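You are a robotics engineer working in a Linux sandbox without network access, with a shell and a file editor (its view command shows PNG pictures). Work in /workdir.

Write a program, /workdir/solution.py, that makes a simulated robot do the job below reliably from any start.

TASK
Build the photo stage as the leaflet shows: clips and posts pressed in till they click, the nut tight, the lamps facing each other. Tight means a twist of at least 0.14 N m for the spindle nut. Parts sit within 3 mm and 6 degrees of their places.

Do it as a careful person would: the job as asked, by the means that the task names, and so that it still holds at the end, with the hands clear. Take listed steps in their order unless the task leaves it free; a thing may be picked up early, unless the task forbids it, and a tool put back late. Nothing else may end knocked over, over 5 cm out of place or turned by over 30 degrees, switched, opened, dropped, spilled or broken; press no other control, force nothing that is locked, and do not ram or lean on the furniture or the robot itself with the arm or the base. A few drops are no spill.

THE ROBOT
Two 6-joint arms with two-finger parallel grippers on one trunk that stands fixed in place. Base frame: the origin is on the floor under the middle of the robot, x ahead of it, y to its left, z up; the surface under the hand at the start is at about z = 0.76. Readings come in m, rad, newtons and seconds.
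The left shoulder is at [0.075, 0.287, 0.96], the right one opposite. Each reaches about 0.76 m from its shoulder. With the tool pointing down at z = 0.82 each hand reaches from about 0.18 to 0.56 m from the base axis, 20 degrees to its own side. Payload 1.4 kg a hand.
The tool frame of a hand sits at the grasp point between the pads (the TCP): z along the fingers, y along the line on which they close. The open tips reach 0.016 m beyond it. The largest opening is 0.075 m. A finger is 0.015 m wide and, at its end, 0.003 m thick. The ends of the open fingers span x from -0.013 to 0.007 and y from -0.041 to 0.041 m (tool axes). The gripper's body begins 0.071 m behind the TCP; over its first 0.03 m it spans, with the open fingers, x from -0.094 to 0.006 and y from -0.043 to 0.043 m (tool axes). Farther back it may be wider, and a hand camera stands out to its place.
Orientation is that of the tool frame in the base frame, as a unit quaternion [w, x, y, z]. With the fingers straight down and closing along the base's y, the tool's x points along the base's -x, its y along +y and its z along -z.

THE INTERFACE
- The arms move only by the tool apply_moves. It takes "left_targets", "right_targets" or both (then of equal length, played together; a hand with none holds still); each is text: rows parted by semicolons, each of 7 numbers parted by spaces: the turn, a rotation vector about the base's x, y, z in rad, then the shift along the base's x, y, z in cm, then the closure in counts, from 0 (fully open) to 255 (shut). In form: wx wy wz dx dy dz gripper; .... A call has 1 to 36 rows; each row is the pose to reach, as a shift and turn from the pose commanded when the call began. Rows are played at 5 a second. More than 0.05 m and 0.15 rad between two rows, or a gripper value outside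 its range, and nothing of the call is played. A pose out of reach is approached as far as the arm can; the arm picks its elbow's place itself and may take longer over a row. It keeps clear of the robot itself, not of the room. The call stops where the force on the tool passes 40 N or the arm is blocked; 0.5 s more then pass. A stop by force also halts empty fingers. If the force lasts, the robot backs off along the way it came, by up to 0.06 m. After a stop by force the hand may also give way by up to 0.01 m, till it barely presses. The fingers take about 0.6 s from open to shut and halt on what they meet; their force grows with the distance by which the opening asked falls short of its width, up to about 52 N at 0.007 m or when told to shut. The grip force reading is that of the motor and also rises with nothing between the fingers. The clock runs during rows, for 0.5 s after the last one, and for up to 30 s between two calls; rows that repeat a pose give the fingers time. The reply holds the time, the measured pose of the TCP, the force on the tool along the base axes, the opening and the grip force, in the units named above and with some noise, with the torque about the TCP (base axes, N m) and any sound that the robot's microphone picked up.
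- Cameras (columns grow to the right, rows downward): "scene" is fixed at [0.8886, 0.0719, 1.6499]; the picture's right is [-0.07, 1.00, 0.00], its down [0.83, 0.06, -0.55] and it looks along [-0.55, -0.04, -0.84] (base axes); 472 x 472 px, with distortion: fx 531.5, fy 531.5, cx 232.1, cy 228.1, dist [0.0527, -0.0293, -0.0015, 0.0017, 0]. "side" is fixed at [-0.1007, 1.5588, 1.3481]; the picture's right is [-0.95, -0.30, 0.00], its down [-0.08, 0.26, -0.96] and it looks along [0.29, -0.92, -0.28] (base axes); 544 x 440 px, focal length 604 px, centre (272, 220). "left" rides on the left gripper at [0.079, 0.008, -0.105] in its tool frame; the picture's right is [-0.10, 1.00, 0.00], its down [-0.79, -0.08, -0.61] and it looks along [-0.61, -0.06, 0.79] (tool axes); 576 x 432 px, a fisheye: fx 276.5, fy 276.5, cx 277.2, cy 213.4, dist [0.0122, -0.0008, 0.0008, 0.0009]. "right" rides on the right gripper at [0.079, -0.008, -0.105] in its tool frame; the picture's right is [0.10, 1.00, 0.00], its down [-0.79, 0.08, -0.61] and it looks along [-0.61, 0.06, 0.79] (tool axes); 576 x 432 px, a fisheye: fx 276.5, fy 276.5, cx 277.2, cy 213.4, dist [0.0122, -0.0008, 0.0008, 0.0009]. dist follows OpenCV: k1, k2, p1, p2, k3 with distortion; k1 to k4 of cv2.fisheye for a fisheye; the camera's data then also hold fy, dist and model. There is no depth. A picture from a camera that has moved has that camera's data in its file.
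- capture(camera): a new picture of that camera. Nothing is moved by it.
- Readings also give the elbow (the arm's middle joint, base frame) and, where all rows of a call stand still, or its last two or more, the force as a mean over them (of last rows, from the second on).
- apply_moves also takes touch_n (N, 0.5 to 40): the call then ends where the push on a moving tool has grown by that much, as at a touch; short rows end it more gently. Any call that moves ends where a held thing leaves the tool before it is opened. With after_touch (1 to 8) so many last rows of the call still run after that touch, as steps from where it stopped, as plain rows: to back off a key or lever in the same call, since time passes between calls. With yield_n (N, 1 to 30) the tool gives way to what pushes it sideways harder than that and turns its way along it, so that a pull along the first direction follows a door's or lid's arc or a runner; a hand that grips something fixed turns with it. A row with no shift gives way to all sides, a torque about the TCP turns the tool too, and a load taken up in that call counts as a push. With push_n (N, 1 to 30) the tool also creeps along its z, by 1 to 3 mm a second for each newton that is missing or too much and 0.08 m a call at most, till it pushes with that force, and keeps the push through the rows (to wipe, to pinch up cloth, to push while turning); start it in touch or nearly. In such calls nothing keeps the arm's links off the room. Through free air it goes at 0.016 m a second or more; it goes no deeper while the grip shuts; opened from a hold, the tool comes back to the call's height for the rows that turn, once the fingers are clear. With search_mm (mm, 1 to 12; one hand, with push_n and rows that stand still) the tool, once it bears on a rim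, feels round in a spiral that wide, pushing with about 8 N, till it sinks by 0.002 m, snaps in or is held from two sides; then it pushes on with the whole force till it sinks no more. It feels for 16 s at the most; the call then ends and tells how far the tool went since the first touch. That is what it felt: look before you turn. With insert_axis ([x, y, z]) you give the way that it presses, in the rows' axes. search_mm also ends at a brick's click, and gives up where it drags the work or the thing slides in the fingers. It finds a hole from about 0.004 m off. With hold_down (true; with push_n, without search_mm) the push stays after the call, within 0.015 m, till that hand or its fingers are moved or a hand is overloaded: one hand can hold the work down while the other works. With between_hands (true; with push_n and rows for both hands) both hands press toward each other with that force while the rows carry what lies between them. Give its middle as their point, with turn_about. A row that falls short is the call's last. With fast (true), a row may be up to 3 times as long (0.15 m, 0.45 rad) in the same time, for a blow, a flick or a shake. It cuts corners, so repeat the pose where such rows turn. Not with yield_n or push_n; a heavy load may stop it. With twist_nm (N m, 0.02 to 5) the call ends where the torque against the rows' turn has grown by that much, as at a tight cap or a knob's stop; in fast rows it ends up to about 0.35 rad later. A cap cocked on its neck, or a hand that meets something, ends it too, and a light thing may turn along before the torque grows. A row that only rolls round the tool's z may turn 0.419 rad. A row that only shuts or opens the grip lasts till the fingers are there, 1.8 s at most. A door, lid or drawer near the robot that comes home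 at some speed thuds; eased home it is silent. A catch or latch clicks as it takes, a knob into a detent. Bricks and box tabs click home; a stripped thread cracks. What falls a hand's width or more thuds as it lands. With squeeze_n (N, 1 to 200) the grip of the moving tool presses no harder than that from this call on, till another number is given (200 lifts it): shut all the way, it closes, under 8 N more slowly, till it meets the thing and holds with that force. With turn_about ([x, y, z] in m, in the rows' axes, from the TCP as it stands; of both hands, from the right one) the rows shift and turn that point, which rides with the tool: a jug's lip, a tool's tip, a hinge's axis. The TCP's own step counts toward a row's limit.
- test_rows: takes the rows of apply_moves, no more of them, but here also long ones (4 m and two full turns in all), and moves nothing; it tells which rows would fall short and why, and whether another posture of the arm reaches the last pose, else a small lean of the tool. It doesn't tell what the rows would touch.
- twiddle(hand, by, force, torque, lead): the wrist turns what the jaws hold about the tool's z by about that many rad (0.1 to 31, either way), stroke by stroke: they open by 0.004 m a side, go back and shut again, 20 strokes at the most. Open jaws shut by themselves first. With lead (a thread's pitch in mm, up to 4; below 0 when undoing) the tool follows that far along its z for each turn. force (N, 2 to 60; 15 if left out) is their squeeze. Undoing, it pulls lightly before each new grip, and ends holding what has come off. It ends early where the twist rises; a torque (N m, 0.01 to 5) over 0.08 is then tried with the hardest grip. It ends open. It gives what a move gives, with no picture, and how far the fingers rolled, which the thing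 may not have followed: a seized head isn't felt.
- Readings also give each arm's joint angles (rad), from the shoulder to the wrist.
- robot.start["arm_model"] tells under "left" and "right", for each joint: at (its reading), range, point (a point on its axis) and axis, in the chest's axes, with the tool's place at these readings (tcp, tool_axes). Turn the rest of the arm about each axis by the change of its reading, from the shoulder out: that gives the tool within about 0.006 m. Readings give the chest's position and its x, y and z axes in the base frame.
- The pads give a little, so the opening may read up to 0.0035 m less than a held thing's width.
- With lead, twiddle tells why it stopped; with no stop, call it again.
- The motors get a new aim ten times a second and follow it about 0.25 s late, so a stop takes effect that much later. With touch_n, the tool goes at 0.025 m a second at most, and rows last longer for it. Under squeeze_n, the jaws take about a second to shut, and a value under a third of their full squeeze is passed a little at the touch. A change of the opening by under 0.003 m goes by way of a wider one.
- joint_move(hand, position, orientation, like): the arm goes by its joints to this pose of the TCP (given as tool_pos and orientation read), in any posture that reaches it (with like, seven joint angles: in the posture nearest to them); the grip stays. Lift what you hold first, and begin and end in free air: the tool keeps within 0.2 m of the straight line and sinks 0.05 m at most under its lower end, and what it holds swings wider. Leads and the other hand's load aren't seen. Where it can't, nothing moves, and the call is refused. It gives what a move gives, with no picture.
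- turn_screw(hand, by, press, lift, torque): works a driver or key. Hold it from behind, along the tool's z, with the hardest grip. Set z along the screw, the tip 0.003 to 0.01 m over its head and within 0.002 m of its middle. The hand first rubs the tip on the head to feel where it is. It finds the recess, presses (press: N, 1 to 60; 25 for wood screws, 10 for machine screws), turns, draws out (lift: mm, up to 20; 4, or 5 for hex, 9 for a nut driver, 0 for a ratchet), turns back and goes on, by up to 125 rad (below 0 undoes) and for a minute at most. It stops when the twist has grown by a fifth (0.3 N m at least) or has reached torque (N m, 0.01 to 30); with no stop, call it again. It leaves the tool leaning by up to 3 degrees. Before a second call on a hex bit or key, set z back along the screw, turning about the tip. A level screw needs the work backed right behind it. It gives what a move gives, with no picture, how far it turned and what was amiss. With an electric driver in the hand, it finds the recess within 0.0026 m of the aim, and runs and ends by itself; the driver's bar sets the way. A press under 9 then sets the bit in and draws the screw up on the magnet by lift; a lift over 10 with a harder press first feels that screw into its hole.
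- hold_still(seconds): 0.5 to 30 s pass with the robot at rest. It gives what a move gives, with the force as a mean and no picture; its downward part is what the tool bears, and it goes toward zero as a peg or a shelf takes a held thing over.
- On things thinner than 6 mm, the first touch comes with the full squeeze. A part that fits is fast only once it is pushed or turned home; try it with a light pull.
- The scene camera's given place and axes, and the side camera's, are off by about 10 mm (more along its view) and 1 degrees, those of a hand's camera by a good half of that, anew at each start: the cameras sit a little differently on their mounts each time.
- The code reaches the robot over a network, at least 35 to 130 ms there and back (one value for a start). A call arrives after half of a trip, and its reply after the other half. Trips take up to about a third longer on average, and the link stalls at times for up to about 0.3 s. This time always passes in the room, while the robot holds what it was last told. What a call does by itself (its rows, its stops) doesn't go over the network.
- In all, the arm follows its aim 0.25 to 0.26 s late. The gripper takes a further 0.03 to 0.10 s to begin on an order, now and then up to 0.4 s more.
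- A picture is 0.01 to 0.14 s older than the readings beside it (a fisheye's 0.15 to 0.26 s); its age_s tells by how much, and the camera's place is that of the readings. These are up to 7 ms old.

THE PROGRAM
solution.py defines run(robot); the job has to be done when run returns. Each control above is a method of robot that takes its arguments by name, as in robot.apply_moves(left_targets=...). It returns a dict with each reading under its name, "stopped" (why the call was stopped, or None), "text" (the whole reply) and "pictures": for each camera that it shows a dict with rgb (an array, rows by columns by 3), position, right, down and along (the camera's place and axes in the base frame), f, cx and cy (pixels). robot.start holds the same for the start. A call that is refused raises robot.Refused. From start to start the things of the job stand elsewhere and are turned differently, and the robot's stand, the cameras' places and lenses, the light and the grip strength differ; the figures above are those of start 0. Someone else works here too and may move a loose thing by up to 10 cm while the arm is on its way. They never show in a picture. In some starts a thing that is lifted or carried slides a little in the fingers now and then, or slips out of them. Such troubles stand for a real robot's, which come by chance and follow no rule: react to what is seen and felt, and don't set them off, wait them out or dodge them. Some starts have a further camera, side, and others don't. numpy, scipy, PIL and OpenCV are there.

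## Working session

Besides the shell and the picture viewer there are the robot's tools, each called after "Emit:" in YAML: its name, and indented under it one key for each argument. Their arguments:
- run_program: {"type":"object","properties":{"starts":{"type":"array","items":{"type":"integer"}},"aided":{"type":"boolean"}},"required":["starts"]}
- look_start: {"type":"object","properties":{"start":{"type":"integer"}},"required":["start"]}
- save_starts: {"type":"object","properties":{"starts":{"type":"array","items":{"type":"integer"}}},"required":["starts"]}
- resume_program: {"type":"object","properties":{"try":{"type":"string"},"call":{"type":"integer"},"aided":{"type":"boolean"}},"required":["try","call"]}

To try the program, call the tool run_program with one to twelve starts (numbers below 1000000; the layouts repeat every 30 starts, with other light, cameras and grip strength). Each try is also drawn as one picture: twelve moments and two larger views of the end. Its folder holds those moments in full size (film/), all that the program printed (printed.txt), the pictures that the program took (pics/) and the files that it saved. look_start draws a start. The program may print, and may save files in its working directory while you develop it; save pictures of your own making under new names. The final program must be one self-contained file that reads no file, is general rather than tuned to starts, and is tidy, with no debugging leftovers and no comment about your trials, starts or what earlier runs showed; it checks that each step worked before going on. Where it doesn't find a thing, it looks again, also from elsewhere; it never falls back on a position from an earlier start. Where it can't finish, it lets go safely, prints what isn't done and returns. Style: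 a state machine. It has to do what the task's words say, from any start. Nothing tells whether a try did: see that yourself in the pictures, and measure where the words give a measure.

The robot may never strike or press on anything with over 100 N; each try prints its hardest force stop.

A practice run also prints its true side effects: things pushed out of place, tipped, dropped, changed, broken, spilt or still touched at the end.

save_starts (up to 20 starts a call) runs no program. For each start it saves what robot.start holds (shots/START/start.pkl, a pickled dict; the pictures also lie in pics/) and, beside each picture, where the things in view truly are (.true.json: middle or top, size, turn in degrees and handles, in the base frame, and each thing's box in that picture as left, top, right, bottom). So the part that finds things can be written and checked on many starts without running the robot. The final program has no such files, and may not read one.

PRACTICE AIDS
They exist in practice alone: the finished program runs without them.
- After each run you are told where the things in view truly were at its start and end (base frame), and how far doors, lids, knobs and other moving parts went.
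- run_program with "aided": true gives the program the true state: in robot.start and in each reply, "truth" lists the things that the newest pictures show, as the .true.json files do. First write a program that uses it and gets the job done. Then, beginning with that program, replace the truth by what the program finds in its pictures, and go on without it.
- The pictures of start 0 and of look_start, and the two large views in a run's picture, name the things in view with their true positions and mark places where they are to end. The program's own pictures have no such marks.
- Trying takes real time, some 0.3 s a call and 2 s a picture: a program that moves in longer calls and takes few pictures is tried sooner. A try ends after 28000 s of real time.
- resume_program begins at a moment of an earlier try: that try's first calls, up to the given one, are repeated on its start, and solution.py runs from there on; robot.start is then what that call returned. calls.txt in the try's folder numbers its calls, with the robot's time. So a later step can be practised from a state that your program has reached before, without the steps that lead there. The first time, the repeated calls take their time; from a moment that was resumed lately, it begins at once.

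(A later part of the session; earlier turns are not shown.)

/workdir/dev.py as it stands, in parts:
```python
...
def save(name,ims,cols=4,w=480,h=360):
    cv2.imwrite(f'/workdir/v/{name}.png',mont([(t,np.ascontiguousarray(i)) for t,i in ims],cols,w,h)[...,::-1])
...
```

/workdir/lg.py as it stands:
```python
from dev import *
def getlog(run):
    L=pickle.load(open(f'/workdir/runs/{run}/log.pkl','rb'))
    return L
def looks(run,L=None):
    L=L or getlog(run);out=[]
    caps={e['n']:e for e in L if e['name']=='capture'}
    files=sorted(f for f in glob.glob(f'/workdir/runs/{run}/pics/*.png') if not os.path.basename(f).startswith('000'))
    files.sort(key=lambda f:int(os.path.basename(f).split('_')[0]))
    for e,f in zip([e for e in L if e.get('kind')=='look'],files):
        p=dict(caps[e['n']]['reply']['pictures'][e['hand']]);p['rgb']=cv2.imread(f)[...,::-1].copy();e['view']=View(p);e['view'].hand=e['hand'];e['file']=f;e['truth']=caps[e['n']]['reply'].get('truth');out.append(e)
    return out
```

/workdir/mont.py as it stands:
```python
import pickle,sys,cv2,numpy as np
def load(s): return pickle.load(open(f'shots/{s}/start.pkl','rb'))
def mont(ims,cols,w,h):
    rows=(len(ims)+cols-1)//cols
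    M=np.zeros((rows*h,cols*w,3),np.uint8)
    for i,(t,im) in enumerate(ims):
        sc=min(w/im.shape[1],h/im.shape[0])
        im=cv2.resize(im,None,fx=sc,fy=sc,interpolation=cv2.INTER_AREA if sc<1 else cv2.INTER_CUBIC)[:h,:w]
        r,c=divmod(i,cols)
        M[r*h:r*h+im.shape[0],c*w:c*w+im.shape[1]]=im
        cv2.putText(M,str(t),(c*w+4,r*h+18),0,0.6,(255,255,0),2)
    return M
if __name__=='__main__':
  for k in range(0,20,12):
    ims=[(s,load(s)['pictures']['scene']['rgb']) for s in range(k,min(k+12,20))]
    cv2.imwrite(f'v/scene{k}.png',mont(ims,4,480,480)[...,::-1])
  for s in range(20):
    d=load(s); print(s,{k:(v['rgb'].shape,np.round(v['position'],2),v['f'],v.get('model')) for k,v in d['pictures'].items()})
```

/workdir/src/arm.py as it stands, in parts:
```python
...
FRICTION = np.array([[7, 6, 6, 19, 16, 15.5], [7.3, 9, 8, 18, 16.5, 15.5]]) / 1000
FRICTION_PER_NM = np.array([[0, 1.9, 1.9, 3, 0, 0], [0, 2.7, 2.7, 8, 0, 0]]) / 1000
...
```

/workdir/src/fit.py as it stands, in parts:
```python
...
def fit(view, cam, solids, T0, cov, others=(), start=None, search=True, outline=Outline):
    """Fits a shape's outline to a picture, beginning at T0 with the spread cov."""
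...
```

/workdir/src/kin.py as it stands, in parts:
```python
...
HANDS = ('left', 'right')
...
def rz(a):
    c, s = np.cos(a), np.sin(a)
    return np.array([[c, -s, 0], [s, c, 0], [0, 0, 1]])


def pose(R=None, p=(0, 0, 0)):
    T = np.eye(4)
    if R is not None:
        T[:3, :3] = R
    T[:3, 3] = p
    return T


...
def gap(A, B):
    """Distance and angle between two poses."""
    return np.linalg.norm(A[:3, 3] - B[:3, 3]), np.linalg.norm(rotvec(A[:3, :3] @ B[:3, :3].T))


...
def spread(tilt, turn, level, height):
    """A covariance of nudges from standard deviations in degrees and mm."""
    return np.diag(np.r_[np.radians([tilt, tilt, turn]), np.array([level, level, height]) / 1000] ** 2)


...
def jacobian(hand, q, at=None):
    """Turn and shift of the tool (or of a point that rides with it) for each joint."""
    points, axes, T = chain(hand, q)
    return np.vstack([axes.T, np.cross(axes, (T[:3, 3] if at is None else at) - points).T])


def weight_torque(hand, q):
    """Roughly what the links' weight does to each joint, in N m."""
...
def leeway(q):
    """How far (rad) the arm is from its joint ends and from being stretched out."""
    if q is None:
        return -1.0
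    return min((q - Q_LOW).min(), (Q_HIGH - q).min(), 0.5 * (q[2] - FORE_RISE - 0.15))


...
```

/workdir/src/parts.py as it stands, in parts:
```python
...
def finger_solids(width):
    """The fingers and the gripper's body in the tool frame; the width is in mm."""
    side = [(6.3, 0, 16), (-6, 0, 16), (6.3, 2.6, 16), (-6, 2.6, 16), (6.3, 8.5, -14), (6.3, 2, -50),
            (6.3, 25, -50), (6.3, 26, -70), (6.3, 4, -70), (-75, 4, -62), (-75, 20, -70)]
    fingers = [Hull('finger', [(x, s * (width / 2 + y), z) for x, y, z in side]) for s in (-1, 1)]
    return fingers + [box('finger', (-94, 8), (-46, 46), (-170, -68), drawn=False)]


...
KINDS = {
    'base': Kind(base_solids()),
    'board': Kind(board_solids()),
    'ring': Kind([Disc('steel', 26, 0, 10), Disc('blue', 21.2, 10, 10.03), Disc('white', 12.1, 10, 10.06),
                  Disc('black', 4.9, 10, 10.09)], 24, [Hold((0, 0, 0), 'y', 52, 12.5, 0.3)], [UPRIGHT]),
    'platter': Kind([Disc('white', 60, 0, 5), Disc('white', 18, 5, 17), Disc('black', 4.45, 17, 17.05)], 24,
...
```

View /workdir/runs/009_start21/film.png

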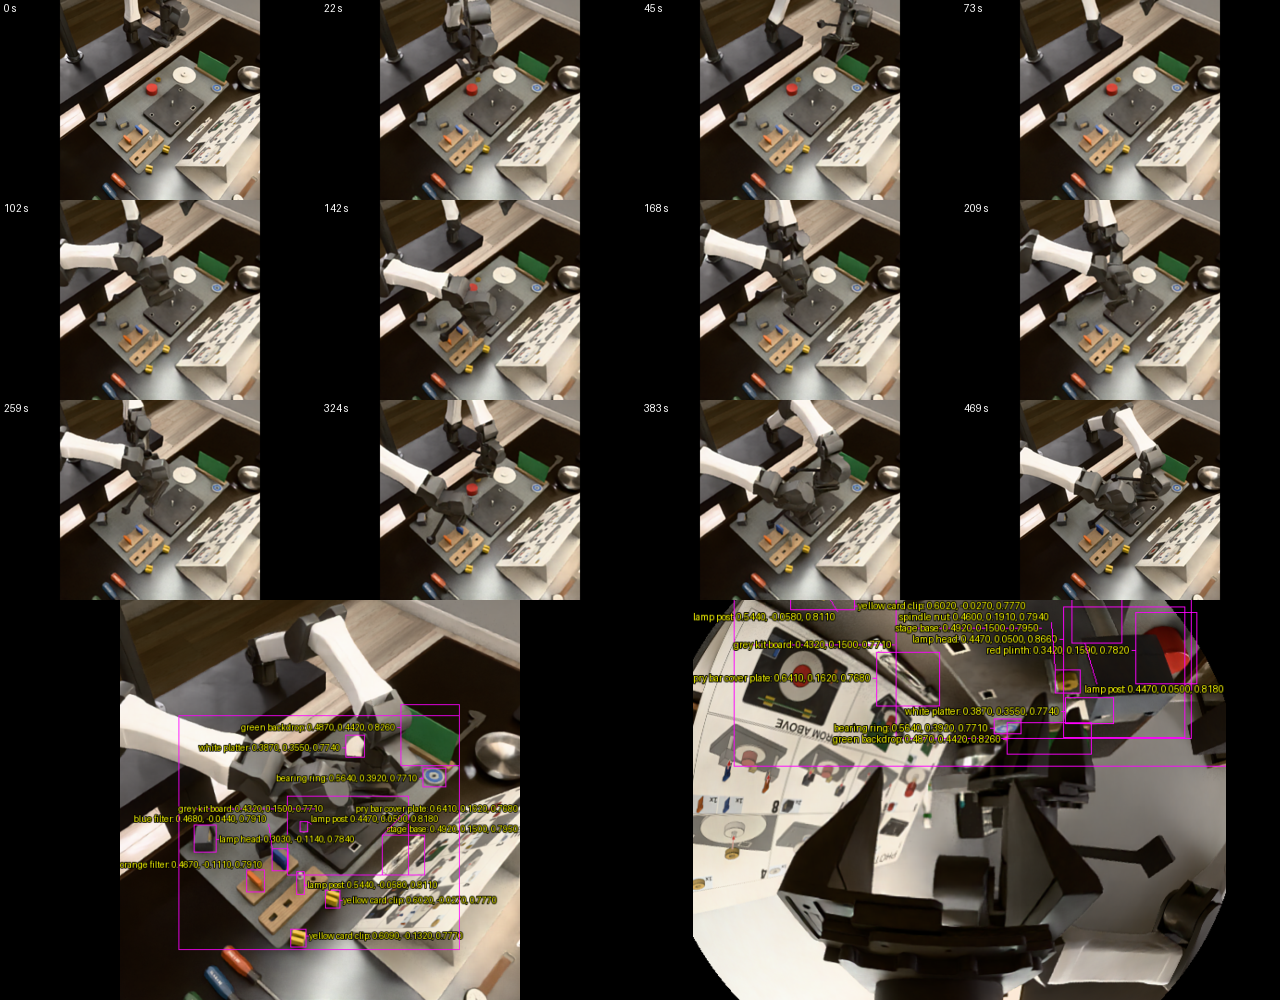

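```bash
cd /workdir; python - <<'E'
from lg import *
for run,n0,n1 in (('009_start14',150,166),('009_start21',198,213),('009_start19',124,138)):
    L=getlog(run); print(run)
    first=True
    for e in L:
        if n0<=e['n']<=n1 and e.get('kind')=='send':
            if first: print('q',e['q'].round(2),'J5',jacobian(e['hand'],e['q'])[5].round(2),'band',(1000*(FRICTION+FRICTION_PER_NM*np.abs(weight_torque(e['hand'],e['q'])))).round().tolist()); first=False
            print(e['n'],e['hand'][0],e['rows'],'dq',np.round((e['q']-e['q0'])*1000).astype(int),'lag',np.round((e['aim']-e['q'])*1000).astype(int))
E
```

```text
009_start14
q [-0.39  0.98  0.91  1.08  0.04  0.4 ] J5 [-0.   -0.47 -0.25 -0.   -0.01  0.  ] band [[7.0, 28.0, 15.0, 20.0, 16.0, 16.0], [7.0, 40.0, 21.0, 19.0, 16.0, 16.0]]
150 l 3 dq [  9  57  27 -17  -7   9] lag [  2  18  43 -55 -30   8]
151 r 29 dq [ 1361   478   551 -1685   -48  -187] lag [  4  16  18 -16 -12 -10]
152 l 2 dq [  2  -5 -40  32   5   3] lag [  2  -4  41 -23   9   7]
153 l 7 dq [  2  -1 -49  41 -22  -3] lag [  2  -8  50 -27   9   5]
154 l 1 dq [  0  -5 -24  24   1   0] lag [  4  -4  25 -16  11   9]
155 l 14 dq [  5 -78 -51  35   4   5] lag [ -1 -66  76 -51   7   4]
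156 l 7 dq [  0  14 172 -84  -5   0] lag [  4 -23  38 -48  10   3]
157 l 1 dq [ 1 -2  0 12  1  2] lag [ 3 -6  2 -6 10  5]
158 l 7 dq [ -9  -1 -35 -26   2  -7] lag [  3  -7  37 -24   9   3]
159 l 1 dq [  0  -2 -21  16   2   0] lag [  3  -6  22 -11   8   6]
160 l 7 dq [  3   9  99 -52  -7  -7] lag [  0 -17  53 -36   9   7]
161 l 1 dq [  0  -3 -28  21   0   0] lag [  4  -5  30 -18   9   5]
162 l 7 dq [  0   0 -22  -9   0   1] lag [  0  -8  25 -17   9   4]
163 l 1 dq [  0  -3 -16  15   2   0] lag [  2  -5  19 -11   7   5]
164 l 7 dq [  0  -1 -42  16 -12  -2] lag [  2  -8  44 -13   7   3]
165 l 1 dq [  0  -4 -40  29   1   3] lag [  2  -5  43 -25   7   1]
166 l 7 dq [ -4  16 201 -85  18  -5] lag [ -2 -24  39 -40  11   8]
009_start21
q [-0.25  0.91  1.02  1.26  0.    1.04] J5 [-0.   -0.42 -0.22  0.03 -0.04 -0.  ] band [[7.0, 27.0, 15.0, 19.0, 16.0, 16.0], [7.0, 38.0, 21.0, 19.0, 16.0, 16.0]]
198 l 3 dq [ 10  61   0   0 -26 -10] lag [  6   3  43 -49 -28 -29]
199 r 10 dq [  29  194 -405 -143   11 -675] lag [  6  31 -31 -13  19 -19]
200 l 2 dq [  0   2 -11  23   3   5] lag [  4  -9  14 -17   6   3]
201 l 7 dq [  0   2 -22   9  -5 -38] lag [  4  -9  25 -23   4   2]
202 l 1 dq [  1   1 -16  21   2   3] lag [  3  -8  19 -16   5   4]
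203 l 7 dq [  4   3 -33  17  -9   4] lag [  0 -10  36 -28   8   3]
204 l 1 dq [  0   2 -25  25   3   3] lag [  4  -9  28 -21   4   4]
205 l 13 dq [  2 -65 -22  15  -1   4] lag [  2 -65  50 -36   4   0]
206 l 7 dq [  4  -5 127 -99  -4  50] lag [  0  -2  56 -25   6   4]
207 l 1 dq [  3   3 -25  24  -1   0] lag [  1 -11  28 -21   7   5]
208 l 7 dq [ -16    2  -33   14    5 -117] lag [  5  -9  36 -31   0  -3]
209 l 1 dq [  1   2 -21  21   1   4] lag [  3  -9  24 -18   4   0]
210 l 7 dq [  0  -7 110 -71   2  71] lag [  4   0  45 -25   3   4]
211 l 1 dq [  0   3 -18  22   0   2] lag [  3 -10  21 -18   6   1]
212 l 7 dq [  0   1 -19  -5   0 -24] lag [  3  -8  22 -23   4   2]
213 l 1 dq [  0   0 -18  24   0   1] lag [  4  -8  20 -20   4   2]
009_start19
q [ 0.9   0.97  1.07  0.41 -0.67 -0.67] J5 [ 0.   -0.58 -0.36 -0.11 -0.06 -0.  ] band [[7.0, 29.0, 17.0, 22.0, 16.0, 16.0], [7.0, 42.0, 23.0, 25.0, 16.0, 16.0]]
124 r 10 dq [  60  -96  435 -408 -209   82] lag [ 13 -44  42 -65  -9  34]
125 r 2 dq [  0  -1 -16  33   0   0] lag [  7  -3  14 -21  14  17]
126 r 7 dq [  0  -1 -15  21  15   0] lag [  6  -3  14 -27  28  17]
127 r 1 dq [  0   0 -33  43   0   0] lag [  6  -4  31 -34  16  17]
128 r 7 dq [  0  -2 -24   1   0   1] lag [  6  -2  23 -26  30  16]
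129 r 1 dq [-1 -1 -4 17  0  0] lag [ 7 -3  2 -9 17 17]
130 r 9 dq [ -1 -50 -33  28  -1   0] lag [  8 -52  35 -37  18  17]
131 r 7 dq [   3    9  117 -119  -10    0] lag [ 12 -13  49 -35  26  35]
132 r 1 dq [-1 -2  0 17  0  0] lag [  8  -2  -1 -11  18  18]
133 r 7 dq [  0   0 -19   3  14   2] lag [  7  -3  19 -26  27  16]
134 r 1 dq [ 0  0 -3 16  0  0] lag [  7  -4   3 -10  19  18]
135 r 7 dq [  0   0 -19   0   3   0] lag [  7  -4  18 -18  26  18]
136 r 1 dq [ 0 -1 -3 18  0  0] lag [  7  -2   2 -11  18  18]
137 r 7 dq [  0  -1 -21  14   0   0] lag [  7  -3  20 -27  18  18]
138 r 1 dq [ 0 -1 -8 20  0  0] lag [  7  -3   7 -14  18  18]
```

```bash
cd /workdir; cat > t2.py <<'E'
from lg import *
run,hand=sys.argv[1:3]; n0,n1=map(int,sys.argv[3:5])
L=getlog(run)
for e in L:
    if n0<=e['n']<=n1 and e.get('kind')=='send' and e['hand']==hand and e['rows']>2:
        dq=e['q']-e['q0']; lag=e['aim']-e['q']; b=FRICTION+FRICTION_PER_NM*np.abs(weight_torque(hand,e['q']))
        dev=lag-np.where(dq>0,b[0],-b[1]); ok=np.abs(dq)>.04
        print(e['n'],e['rows'],'q',e['q'].round(2),'dev',' '.join('%4d'%(1000*d) if o else '   .' for d,o in zip(dev,ok)),'lee %.2f'%leeway(e['aim']))
E
python t2.py 009_start14 left 0 151; python t2.py 009_start21 left 150 199
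```

```text
3 14 q [-0.2  -0.31  1.88  0.55  0.16  0.11] dev   -2   -3   -2    0    7    4 lee 0.75
11 20 q [-0.46  0.58  0.97  1.42 -0.12  0.11] dev   -1    2    1    1   -2    . lee 0.10
14 26 q [-0.87 -0.25  2.3   0.45  0.32 -0.06] dev   -7    0    0    0    9    5 lee 0.73
17 16 q [-0.19  0.11  1.85  1.06 -0.65 -1.83] dev    0   -2    3    1   -5    0 lee 0.21
21 24 q [-1.06  0.36  1.57  1.1   0.68  0.95] dev   -3    0    2    .    9    3 lee 0.45
24 24 q [ 0.07  0.51  1.54  1.06 -0.61  0.87] dev    2    0    .    .   -4    7 lee 0.46
27 14 q [-0.51  0.18  1.7   1.02 -0.05  1.38] dev   -3   -3    2   -5    6   -1 lee 0.54
30 17 q [-0.95  0.76  0.86  1.41  0.48  1.67] dev   -1    0    3    0    2   -3 lee 0.11
34 33 q [ 0.64 -0.13  1.67  1.16 -0.03 -0.07] dev   -1   -4    2   -1    3    1 lee 0.40
69 23 q [-0.23  0.52  1.99 -0.33 -0.62 -0.36] dev    0   -2   -9   -2   -2    3 lee 0.80
135 24 q [-0.95  0.48  1.73  0.76  0.04  0.41] dev   -4   51   26  -74   -4  -12 lee 0.67
139 9 q [-0.96  0.55  1.81  0.6   0.04  0.41] dev    .    1   20  -35    .    . lee 0.73
140 3 q [-0.96  0.55  1.82  0.59  0.04  0.41] dev    .    .    .    .    .    . lee 0.73
141 3 q [-0.96  0.55  1.82  0.59  0.04  0.4 ] dev    .    .    .    .    .    . lee 0.73
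142 3 q [-0.96  0.55  1.82  0.59  0.04  0.4 ] dev    .    .    .    .    .    . lee 0.73
143 6 q [-0.96  0.55  1.82  0.59  0.04  0.4 ] dev    .    .    .    .    .    . lee 0.73
144 8 q [-0.95  0.47  1.74  0.77  0.04  0.4 ] dev    .   -2   12  -26    .    . lee 0.67
145 20 q [-0.4   0.93  0.93  1.06  0.04  0.38] dev   -5  -16   45  -84    .    . lee 0.28
150 3 q [-0.39  0.98  0.91  1.08  0.04  0.4 ] dev    .   -9    .    .    .    . lee 0.28
182 13 q [-0.17  0.29  2.13  0.75  0.03  0.55] dev   -4   -4   17  -25  -11  -10 lee 0.80
186 8 q [-0.17  0.38  2.19  0.59  0.03  0.54] dev    .    0   21  -31    .    . lee 0.82
187 3 q [-0.16  0.38  2.2   0.59  0.02  0.54] dev    .    .    .    .    .    . lee 0.82
188 3 q [-0.17  0.38  2.2   0.58  0.02  0.54] dev    .    .    .    .    .    . lee 0.82
189 3 q [-0.17  0.38  2.2   0.58  0.02  0.54] dev    .    .    .    .    .    . lee 0.82
190 4 q [-0.17  0.4   2.21  0.55  0.02  0.53] dev    .    .    .    .    .    . lee 0.81
191 4 q [-0.17  0.4   2.21  0.55  0.02  0.53] dev    .    .    .    .    .    . lee 0.80
192 6 q [-0.17  0.4   2.21  0.54  0.01  0.53] dev    .    .    .    .    .    . lee 0.80
193 8 q [-0.17  0.29  2.14  0.74  0.01  0.53] dev    .   -4   10  -22    .    . lee 0.80
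194 21 q [-0.27  0.85  1.05  1.23  0.03  1.05] dev   -2   -9   23  -29    .  -11 lee 0.32
198 3 q [-0.25  0.91  1.02  1.26  0.    1.04] dev    .  -23    .    .    .    . lee 0.32
```

```bash
cd /workdir; python - <<'E'
from lg import *
for r in sorted(os.listdir('runs')):
    try: L=getlog(r)
    except: continue
    out=[]
    for e in L:
        if 'reply' in e and 'left_width' in e['reply']:
            for h in HANDS:
                if e['reply'][h+'_width']<.006: out.append((e['n'],h[0],e['reply'][h+'_width'],e['reply'][h+'_finger_force']))
    if out: print(r,out[:8])
L=getlog('009_start14')
for e in L:
    if 'reply' in e and 105<=e['n']<=112 and 'right_width' in e['reply']: print(e['n'],e['name'],e['reply']['time'],e['reply']['right_tool_pos'],e['reply']['left_tool_pos'],e['reply']['right_width'],e['reply']['right_finger_force'])
E
cat runs/009_start28/printed.txt runs/009_start2/printed.txt | cut -c1-150 | head -40
```

```text
007_start2 [(78, 'l', 0.0001, 33.5), (79, 'l', 0.0001, 33.8), (80, 'l', 0.0001, 33.4), (81, 'l', 0.0001, 33.3), (82, 'l', 0.0001, 32.6), (83, 'l', 0.0001, 33.7), (84, 'l', 0.0001, 33.2), (85, 'l', 0.0001, 33.4)]
007_start28 [(75, 'l', 0.0001, 27.5), (76, 'l', 0.0001, 27.4), (77, 'l', 0.0001, 27.1), (78, 'l', 0.0001, 26.8), (79, 'l', 0.0001, 27.4), (80, 'l', 0.0001, 27.1), (81, 'l', 0.0001, 26.9), (82, 'l', 0.0001, 26.9)]
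007_start7 [(75, 'l', 0.0, 33.0), (76, 'l', 0.0, 32.8), (77, 'l', 0.0, 32.2), (78, 'l', 0.0, 33.4), (79, 'l', 0.0, 32.5), (80, 'l', 0.0, 33.5), (81, 'l', 0.0, 33.4), (82, 'l', 0.0, 32.9)]
007_start9 [(75, 'l', 0.0, 20.7), (76, 'l', 0.0, 20.7), (77, 'l', 0.0, 20.1), (78, 'l', 0.0, 20.4), (79, 'l', 0.0, 20.6), (80, 'l', 0.0, 20.8), (81, 'l', 0.0, 20.4), (82, 'l', 0.0, 20.7)]
009_start2 [(190, 'l', 0.0, 0.1), (191, 'l', 0.0, 0.0), (192, 'l', 0.0, 0.1), (209, 'l', 0.0001, 46.2)]
009_start21 [(179, 'r', 0.0, 40.9)]
010_start7 [(106, 'l', 0.0, 4.4), (107, 'l', 0.0, 4.5), (108, 'l', 0.0, 4.3), (117, 'l', 0.0, 45.6), (118, 'l', 0.0, 45.4), (119, 'l', 0.0, 45.8), (120, 'l', 0.0, 46.0)]
105 apply_moves 210.2 [0.5011, -0.0038, 0.8088] [0.5287, 0.1028, 0.8652] 0.0233 36.3
106 apply_moves 212.2 [0.4981, -0.0057, 0.8023] [0.5287, 0.1028, 0.8651] 0.0233 35.6
107 apply_moves 213.3 [0.503, -0.0034, 0.8137] [0.5288, 0.1032, 0.8655] 0.0233 35.6
108 apply_moves 214.2 [0.5023, -0.0021, 0.814] [0.5288, 0.1032, 0.8655] 0.0233 35.6
109 apply_moves 215.2 [0.502, -0.0017, 0.8143] [0.5288, 0.1032, 0.8655] 0.0233 36.2
110 apply_moves 216.4 [0.4986, -0.0027, 0.8139] [0.5288, 0.1032, 0.8655] 0.0386 0.0
111 joint_move 217.2 [0.4994, -0.0034, 0.8143] [0.5288, 0.1032, 0.8655] 0.0386 0.0
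112 apply_moves 219.2 [0.501, 0.0001, 0.8639] [0.5288, 0.1031, 0.8655] 0.0386 0.1
right post take right 20 seat True 0.013
130 STOP stopped in row 4 (right hand): the force on the tool passed its limit at 40 N (the readings are from after the stop); the commanded pose is n
 in 122 True False -0.0067
 off [10.  15.8 -2.7 -0.1  1.4 -0.3]
right lamp take left 2 seat True 0.0455
right lamp trouble the right lamp does not enter its seat
calls 391 wall 1646
bearing ring take left 2 seat True 0.0511
 in 92 True False 0.0001
 off [-4.   9.8  0.1 -0.9  0.2  0.1]
platter take left 2 seat True 0.0344
 in 142 True False -0.0
 off [ 0.5  2.7  0.2 -0.8  0.8 -0.2]
spindle nut take left 2 seat True 0.025
nut on 186 -0.018836679997294214
190 STOP the grip shut on nothing []
0 -0.0012 [0.688, 0.223, 0.0, 2.417, -0.536, 1.122, -0.456]
right_elbow: [0.1221, -0.2509, 1.215]
chest position: [0.0001, -0.0001, 0.9599]
chest axes: [[1.0, 0.0, 0.0], [0.0, 1.0, 0.0], [0.0, 0.0, 1.0]]
fingers rolled: 1.047
strokes: 1
stopped: the grip shut on nothing
 off [-1.   2.3 -0.   0.1 -0.  -9.7]
not seen plinth
plinth trouble the fingers did not close on the plinth
calls 211 wall 1151
```

```bash
cd /workdir; python sl.py 009_start2 148 212 | grep -v "capture" | cut -c1-140 | grep -v "send . [17] " | head -60; python sl.py 009_start28 115 131 | grep -v "capture" | cut -c1-140
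```

```text
148       send l 8 dq [   1  -41 -113  152    0   -2] lag [  4 -40 -14  11  11  10] f [-0.5, -0.1, -1.6] w 0.0505
148    glide left 0.009 -> True off rot[  -0.    0. -150.] mm[0. 0. 0.]
148    let_go platter base -> None off rot[  -0.    0. -150.] mm[0. 0. 0.]
150     match l platter q0.99 299 [ 0.2  0.  -0. ] [-0.3  0.3  0.4] d182
153     match r platter q0.95 281 [-0.2  0.2  0. ] [-0.   2.3 -1. ] d248
154       send r 28 dq [-1341  -360  -723  1721  -420  -352] lag [ -9 -19 -24  21 -15 -19] f [0.2, -0.7, -1.3] w 0.075
154    travel right False -> None 
155       send l 9 dq [-281  -84  304 -229   27  861] lag [ -7 -39  19 -21  16  15] f [3.2, -1.9, 0.2] w 0.0748
155    travel left 0.075 True -> None 
158     match l nut q1.00 76 [-0.1 -0.   0. ] [-0.1 -1.3 -0.3] d176
159       send l 2 dq [ 0 -6  8 -6  3  2] lag [ -6 -33  11 -14  13   9] f [0.6, -1.2, -1.0] w 0.0399
160    glide left 0.008 -> True 
161       send l 4 dq [ -1  14   0 -11  -2  -7] lag [ -8  34  15 -27 -14  -8] f [1.4, 0.3, 6.2] w 0.0401
161    glide left 0.006 -> True 
162       send l 4 dq [-1  0  0 -1  6  2] lag [ -8  41  18 -36  11  18] f [0.8, 0.8, 7.5] w 0.0401
162    glide left 0.006 -> True 
163       send l 6 dq [ 1  0  0 -4 -4  4] lag [ -8  41  17 -33  14  15] f [-0.1, 1.2, 7.9] w 0.025
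163    close_on nut left -> True 
164       send l 8 dq [  6 -73 -61 133   3  -2] lag [  3 -37 -25  19  11 -13] f [-0.4, 0.0, -2.3] w 0.025
164    glide left 0.009 -> True 
165       send l 9 dq [ 281   43 -247  158  -28 -894] lag [  5  20 -15  11 -13 -11] f [-2.8, 1.6, -1.0] w 0.025
165    travel left True -> None off rot[-1.1 -2.4 -0.2] mm[ 8.2 -2.8 35.5]
166       send l 2 dq [ 0 -1  1  0  3 -1] lag [ 5 -3 -5  9  8 11] f [-0.7, -0.4, -0.6] w 0.025
168     match l nut q0.46 44 [-2.1 -2.2 -0. ] [ 3.  -3.7  5.1] d138
168     match l nut q0.51 47 [0.4 3.7 0.1] [ 2.8 -4.1  3.8] d139
168     match l base q0.93 390 [-0.   0.1 -0.1] [-0.3  1.   0.2] d192
168     match l platter q0.97 277 [ 0.1 -0.1  0. ] [-0.2 -0.  -0.6] d181
169       send l 3 dq [ -5   6  46 -35  -7   8] lag [ -3  25  13 -19 -12  14] f [0.3, 0.4, 0.2] w 0.025
169    travel left -> None off rot[-0.8 -1.5  0. ] mm[ 3.  -1.5 22.4]
170       send r 28 dq [ 1337   353   713 -1716   413   347] lag [  5  21  16 -25  20  19] f [-0.5, 0.0, 1.9] w 0.075
170    travel right 0.075 -> None off rot[-0.8 -1.5  0. ] mm[ 3.  -1.5 22.4]
170    watch right nut -> True off rot[-0.8 -1.5  0. ] mm[ 3.  -1.5 22.4]
171       send l 2 dq [3 0 2 0 4 2] lag [ 2 -4 -6  8  8  8] f [-0.1, -0.9, -0.2] w 0.025
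171    line_up left 0.001 False -> 0.0009 off rot[-0.8 -1.3  0.2] mm[ 2.4 -1.2 21.3]
173     match l nut q0.60 57 [13.5 13.9  0.1] [ 11.3 -13.3 -18.8] d165
173     match l base q0.91 380 [-0.   0.1  0. ] [ 0.1 -0.1  0.4] d183
173     match l platter q0.96 311 [0.1 0.  0. ] [ 0.  -0.2 -0.2] d171
175     match r nut q0.19 14 [ 0.3  0.  -0.1] [ 0.7 -0.1  0.9] d235
175     match r base q0.74 302 [-0.   0.2  0.2] [-0.8  0.   0.1] d252
175     match r platter q0.94 248 [-0.3  0.  -0. ] [0.6 1.5 0.2] d247
176       send l 2 dq [ 1  1 -1  1  1  2] lag [ 3 -5 -3  7 10  8] f [-1.5, 0.3, -0.8] w 0.025
178       send l 49 dq [   5 -456    3   -1   -3    0] lag [ -1 -33  -6   8  13   8] f [1.2, -0.2, -0.6] w 0.025
182    line_up left 0.0004 False -> 0.0004 off rot[-1.8 -4.1  1.4] mm[ 6.8 -3.1 42.4]
183       send l 16 dq [ 0 89  0  2  2  0] lag [ 5 25 -4  4  9  9] f [-1.7, 0.1, -0.3] w 0.025
183    dip left 0.0378 -> True off rot[0.6 0.3 1.4] mm[-2.7  2.   6.5]
184       send l 12 dq [ -1  20  11 -13   5  -9] lag [ 1 20 14 -6 -3  9] f [-0.6, 0.1, -0.4] w 0.025
184    push left 2 0.003 1.5 12 -> True off rot[1.5 0.9 1.2] mm[-4.2  5.7 -3.6]
185       send l 8 dq [ 0 28 15  1  2  0] lag [ 0 21 15 -5  3  0] f [-0.6, 0.1, 0.6] w 0.025
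185    push left 4 0.002 1 8 -> True off rot[2.7 3.1 1.3] mm[-13.3  10.9 -18.6]
186       send l 2 dq [ 1 -1  0  0  1  2] lag [ 4 -3 -5  8 10  8] f [-0.4, -0.9, -2.1] w 0.025
190   TEXT twiddle ['fingers rolled: 1.047', 'strokes: 1', 'stopped: the grip shut on nothing']
197     match l nut q0.01 4 [-0.  0.  0.] [0.8 0.1 3.9] d149
199     match r nut q0.54 21 [-0.2  0.3 -0. ] [  0.1  -0.1 -10. ] d244
200       send r 28 dq [-1346  -363  -731  1725  -417  -357] lag [ -9 -16 -22  19 -15 -13] f [1.0, 0.2, -1.2] w 0.075
200    travel right False -> None 
202       send l 20 dq [ -709   558  -982   614   155 -1096] lag [ -8  30 -28  20  15 -12] f [-2.2, 2.7, -1.0] w 0.0752
202    travel left 0.075 True -> None 
204     match l plinth q0.01 1 [-0.  -0.1  0. ] [ 0.4 -1.7  0. ] d185
205       send l 2 dq [  0   7 -12   7   0   0] lag [ -7  22 -14  12  15 -11] f [-1.5, 3.8, -0.3] w 0.0681
206       send l 8 dq [  -2   54   83 -141    0    3] lag [ -9  22  21 -18  16  12] f [0.0, 0.0, 1.0] w 0.0681
115       send r 7 dq [ 0  0  0  0 -5  0] lag [ 5 -7 -2 10 19 12] f [0.3, -0.3, 0.4] w 0.013
116       send r 1 dq [ 0  0 -1  0  0  0] lag [ 5 -7 -2 10 11 12] f [-0.2, -0.3, -0.5] w 0.013
117       send r 7 dq [0 0 1 0 2 0] lag [ 4 -6 -3 11 18 12] f [-0.1, 0.5, -1.0] w 0.013
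118       send r 1 dq [0 0 0 0 0 0] lag [ 5 -7 -2 10 12 12] f [-0.6, 0.0, -0.7] w 0.013
119       send r 7 dq [ 0 -1  1  0  0 -5] lag [ 4 -6 -3 10 12 19] f [0.2, 0.1, 0.3] w 0.013
120       send r 1 dq [ 1 -1  1  0  0  0] lag [ 4 -6 -4 11 12 12] f [1.6, -0.5, 0.3] w 0.013
120    line_up right 0.0004 False -> 0.0009 off rot[-1.4 -1.1  2.6] mm[ 1.8  2.8 24.7]
121       send r 9 dq [ 0 28 -3  3 -2  3] lag [ 4 33  0  8 14  9] f [-1.2, -2.5, 1.8] w 0.013
121    dip right 0.0167 -> True off rot[-2.5 -0.2  2.8] mm[-0.8 -0.4 12.8]
122       send r 12 dq [ -2  11  19 -28  -5  -2] lag [ 2 24 11  3  4  1] f [2.2, 0.0, 0.1] w 0.013
122    push right 2 0.003 1.5 12 -> True off rot[-2.7 -0.2  2.7] mm[ 0.3 -1.2  3.3]
123   TEXT apply_moves ['heard: snap']
123       send r 6 dq [-1  3  6 -8 -2  0] lag [  1  38  29 -24   1   0] f [-1.6, -1.9, 2.6] w 0.013
123    push right 2 0.0053 0.0 6 -> True off rot[-2.7 -0.3  2.7] mm[ 0.9 -1.3  1. ]
124       send r 6 dq [0 1 0 2 0 0] lag [  0  39  29 -27   0  -1] f [-0.6, -0.8, 7.5] w 0.0124
124    push right 0.003 0.0 -> True off rot[-2.8 -0.2  2.7] mm[ 0.4 -1.6  0.7]
124    slide_home post base post -> True off rot[-2.8 -0.2  2.7] mm[ 0.4 -1.6  0.7]
125       send r 7 dq [ 0  1  1  0 -2  0] lag [ 0 73 43 -6 -1  0] f [-1.7, -2.3, 12.2] w 0.0124
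125    push right 8 0.001 1.0 7 -> True off rot[-2.8 -0.4  2.7] mm[ 1.  -1.1  1.8]
126       send r 7 dq [ 0  0  2  0 -2  0] lag [ 0 97 56  1 -2 -1] f [-0.7, -0.3, 17.9] w 0.0124
126    push right 12 0.001 1.0 7 -> True off rot[-2.7 -0.5  2.7] mm[ 1.4 -1.   2.6]
127       send r 7 dq [-2  0  1  2  0  0] lag [  2 120  71   7  -4  -1] f [-0.4, -1.0, 20.2] w 0.0124
127    push right 16 0.001 1.0 7 -> True off rot[-2.7 -0.6  2.6] mm[ 2.7 -1.8  3.4]
128       send r 7 dq [2 1 7 0 0 0] lag [ -2 143  77  15  -5  -1] f [-0.1, -1.0, 25.0] w 0.0124
128    push right 20 0.001 1.0 7 -> True off rot[-2.9 -0.4  2.8] mm[ 0.1 -1.8  2.3]
129       send r 7 dq [ 1  5  2 -2 -1  0] lag [  0 162  95  18  -5   0] f [2.0, 0.7, 28.2] w 0.0124
129    push right 24 0.001 1.0 7 -> True off rot[-3.  -0.3  2.7] mm[ 0.3 -2.   0.6]
130   TEXT apply_moves ['stopped in row 4 (right hand): the force on the tool passed its limit at 40 N (the readings are from after the stop
130       send r 7 dq [ -1  -1   3 -23   3   0] lag [0 0 0 0 0 0] f [-0.8, -0.6, 2.9] w 0.0124
130    push right 28 0.001 1.0 7 -> False off rot[-3.  -0.2  2.7] mm[-0.  -2.7 -7.3]
130    press_home post -> False off rot[-3.  -0.2  2.7] mm[-0.  -2.7 -7.3]
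131       send r 2 dq [ 1  0 -2  2  2  0] lag [0 0 0 0 0 0] f [-1.1, -0.9, 2.0] w 0.0124
```

```bash
cd /workdir; export OMP_NUM_THREADS=1; cat > t3.py <<'E'
from pd import *
for run in sys.argv[1:]:
    L=getlog(run); V={e['n']:e for e in looks(run,L)}; last={}
    for e in L:
        if e.get('kind')=='match' and e['thing'] not in('base',) and e['view'] in V and (e['view'],e['idx']) not in last: last[(e['view'],e['idx'])]=e
    cnt=collections.Counter(); out=collections.defaultdict(list)
    for (n,idx),e in last.items():
        lk=V[n]; v=lk['view']; K=KINDS[e['thing']]; par=lk['things'][idx][2]
        key=(e['thing'],'loose' if par is None else 'own' if par==lk['hand'] else 'watch' if par in HANDS else 'seated'); cnt[key]+=1
        if cnt[key]>3 or np.linalg.norm(e['T'][:3,3]-e['cam'][:3,3])>.4: continue
        others=[(finger_solids(round(lk['arms'][h]['width']*1000)),lk['tools'][h]) for h in HANDS]+[(KINDS[t[0]].solids,t[4]) for i,t in enumerate(lk['things']) if t[1] and i!=idx]
        m=fit(v,e['cam'],K.solids,e['before'],spread(2,3,2,2),others); s='%.2f/%.2f'%(m.quality,m.score)
        if e['thing']=='lamp':
            m=fit(v,e['cam'],K.solids,e['before'],spread(1,5,2,2),others)
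            s+='('+' '.join('%.2f'%fit(v,e['cam'],K.solids,m.T@pose(rz(a*np.pi/2)),spread(1,3,1,1),others).score for a in range(4))+')'
        else:
            f=fit(v,e['cam'],K.solids,e['before'],spread(8,8,6,6),others); s+='[%.2f %.0fmm]'%(f.score,1000*gap(f.T,m.T)[0])
        out[key].append(s)
    for k,s in out.items(): print(run[4:],*k,*s)
E
python t3.py 009_start21 009_start28 009_start2 009_start19 009_start14
```

```text
start21 post loose 0.86/0.67[0.67 1mm]
start21 post own 0.67/0.42[0.45 2mm] 0.85/0.56[0.56 0mm]
start21 post watch 0.69/0.46[0.48 10mm]
start21 post seated 0.69/0.44[0.49 3mm] 0.71/0.51[0.50 4mm] 0.87/0.66[0.67 1mm]
start21 lamp loose 0.63/0.47(0.47 0.28 0.37 0.22)
start21 lamp own 0.90/0.71(0.71 0.28 0.32 0.29) 0.88/0.70(0.70 0.24 0.35 0.25)
start21 lamp watch 0.88/0.72(0.71 0.51 0.72 0.66)
start21 lamp seated 0.84/0.67(0.67 0.40 0.65 0.51) 0.80/0.64(0.64 0.24 0.34 0.18)
start21 blue loose 0.10/0.12[0.47 4mm]
start21 nut loose 1.00/1.16[1.17 0mm]
start21 nut own 0.94/1.27[1.29 0mm] 0.87/1.26[1.26 0mm]
start21 nut watch 0.84/1.24[1.21 2mm]
start21 nut seated 0.09/0.13[0.14 1mm] 0.19/0.19[0.54 8mm]
start28 post loose 0.94/0.68[0.68 1mm]
start28 post own 0.65/0.44[0.44 0mm] 0.45/0.30[0.27 14mm]
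start28 post watch 0.73/0.52[0.53 2mm]
start28 post seated 0.75/0.51[0.48 10mm] 0.73/0.46[0.42 3mm] 0.87/0.70[0.42 6mm]
start28 lamp loose 0.77/0.57(0.58 0.26 0.44 0.24)
start28 lamp own 0.81/0.63(0.62 0.25 0.52 0.23) 0.84/0.64(0.64 0.30 0.47 0.21) 0.83/0.63(0.62 0.27 0.51 0.20)
start28 lamp watch 0.88/0.65(0.66 0.39 0.33 0.48) 0.84/0.68(0.67 0.29 0.35 0.46) 0.87/0.73(0.72 0.38 0.38 0.44)
start2 ring loose 0.89/0.71[0.71 0mm]
start2 ring own 0.89/0.67[0.67 0mm] 0.89/0.65[0.65 0mm]
start2 ring watch 0.82/0.57[0.61 10mm]
start2 ring seated 0.94/0.77[0.77 0mm] 0.95/0.73[0.74 2mm] 0.00/0.00[0.00 0mm]
start2 platter loose 0.95/0.80[0.80 0mm]
start2 platter own 0.92/0.78[0.77 0mm] 0.93/0.79[0.80 0mm]
start2 platter watch 0.72/0.60[0.60 3mm]
start2 platter seated 0.99/0.84[0.84 0mm] 0.97/0.78[0.78 0mm] 0.97/0.84[0.84 0mm]
start2 nut loose 1.00/0.74[0.74 0mm]
start2 nut own 0.82/1.21[1.21 0mm] 0.86/1.28[1.26 0mm]
start2 nut watch 0.20/0.12[0.28 7mm]
start2 nut seated 0.03/0.02[0.21 10mm] 0.23/0.30[0.26 13mm]
start2 plinth loose 0.01/0.03[0.02 3mm]
start19 clip loose 0.69/0.87[0.87 1mm] 0.90/1.29[1.29 0mm]
start19 clip own 0.80/0.99[0.98 0mm] 0.78/0.97[0.97 0mm] 0.72/1.22[1.21 0mm]
start19 clip watch 0.88/1.32[1.29 1mm]
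start19 clip seated 0.74/0.88[0.88 0mm] 0.82/1.28[1.29 2mm]
start14 clip loose 0.99/1.25[1.25 0mm] 0.91/1.21[1.21 0mm] 0.81/1.04[1.04 0mm]
start14 clip own 0.76/1.11[1.12 2mm] 0.97/1.31[1.31 0mm] 0.68/1.05[1.05 0mm]
start14 clip watch 0.83/1.24[1.27 1mm] 0.75/1.22[1.14 2mm] 0.77/1.18[1.18 2mm]
start14 clip seated 0.76/1.01[1.02 0mm] 0.84/1.13[1.25 0mm]
```

```bash
cd /workdir; ls runs/004_start0/pics runs/005_start0/pics | tr '\n' ' ' | cut -c1-900; ls runs/004_start0 runs/005_start0 runs/002_start1
```

```text
runs/004_start0/pics: 000_left.json 000_left.png 000_right.json 000_right.png 000_scene.json 000_scene.png 000_side.json 000_side.png 003_left.json 003_left.png 006_left.json 006_left.png 008_left.json 008_left.png 010_left.json 010_left.png 012_left.json 012_left.png 015_left.json 015_left.png 017_left.json 017_left.png 019_left.json 019_left.png 021_left.json 021_left.png 024_left.json 024_left.png  runs/005_start0/pics: 000_left.json 000_left.png 000_right.json 000_right.png 000_scene.json 000_scene.png 000_side.json 000_side.png 005_left.json 005_left.png 008_left.json 008_left.png 010_left.json 010_left.png 013_left.json 013_left.png 015_left.json 015_left.png 018_left.json 018_left.png 020_left.json 020_left.png 022_left.json 022_left.png 025_left.json 025_left.png 027_left.json 027_left.png 029_left.json 029_left.png 032_left.json 032_left.png 034_left.json 034_left.png 036_left.j
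runs/002_start1:
pics

runs/004_start0:
calls.txt
film
film.png
pics
printed.txt
solution.py

runs/005_start0:
calls.txt
film
film.png
log.pkl
pics
printed.txt
solution.py
```

```bash
cd /workdir; python - <<'E'
from dev import *
ims=[(f[-12:],cv2.imread(f)[...,::-1]) for f in sorted(glob.glob('runs/004_start0/pics/0[0-2]?_left.png'))[1:11]]
save('ov',ims,5,280,210)
E
```

```text
(no output)
```

View /workdir/v/ov.png

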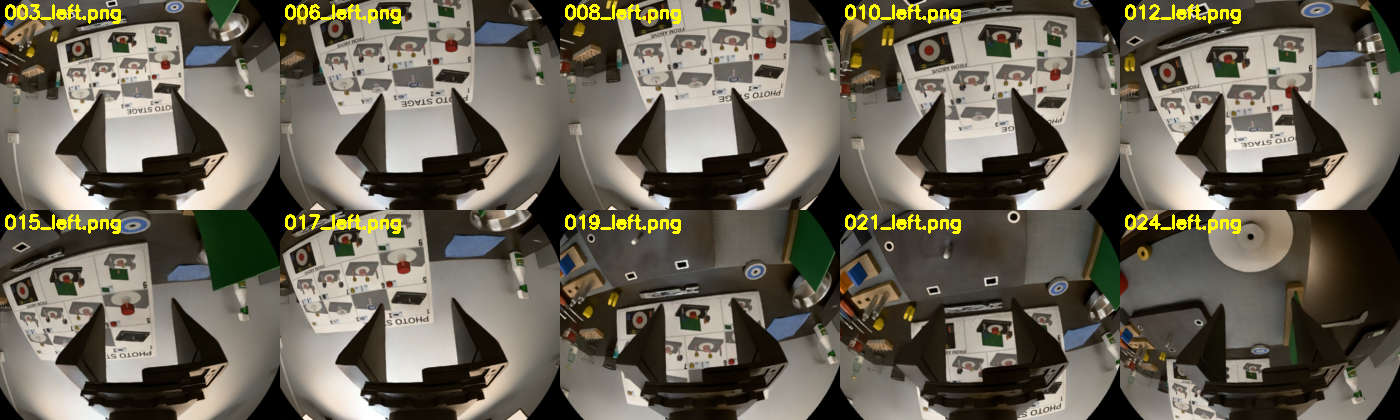

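```bash
cd /workdir; python - <<'E'
import cv2
im=cv2.imread('runs/004_start0/pics/010_left.png')[0:250,110:440][::-1,::-1]
cv2.imwrite('v/ov.png',cv2.resize(im,None,fx=3.4,fy=3.4,interpolation=cv2.INTER_CUBIC))
E
```

```text
(no output)
```

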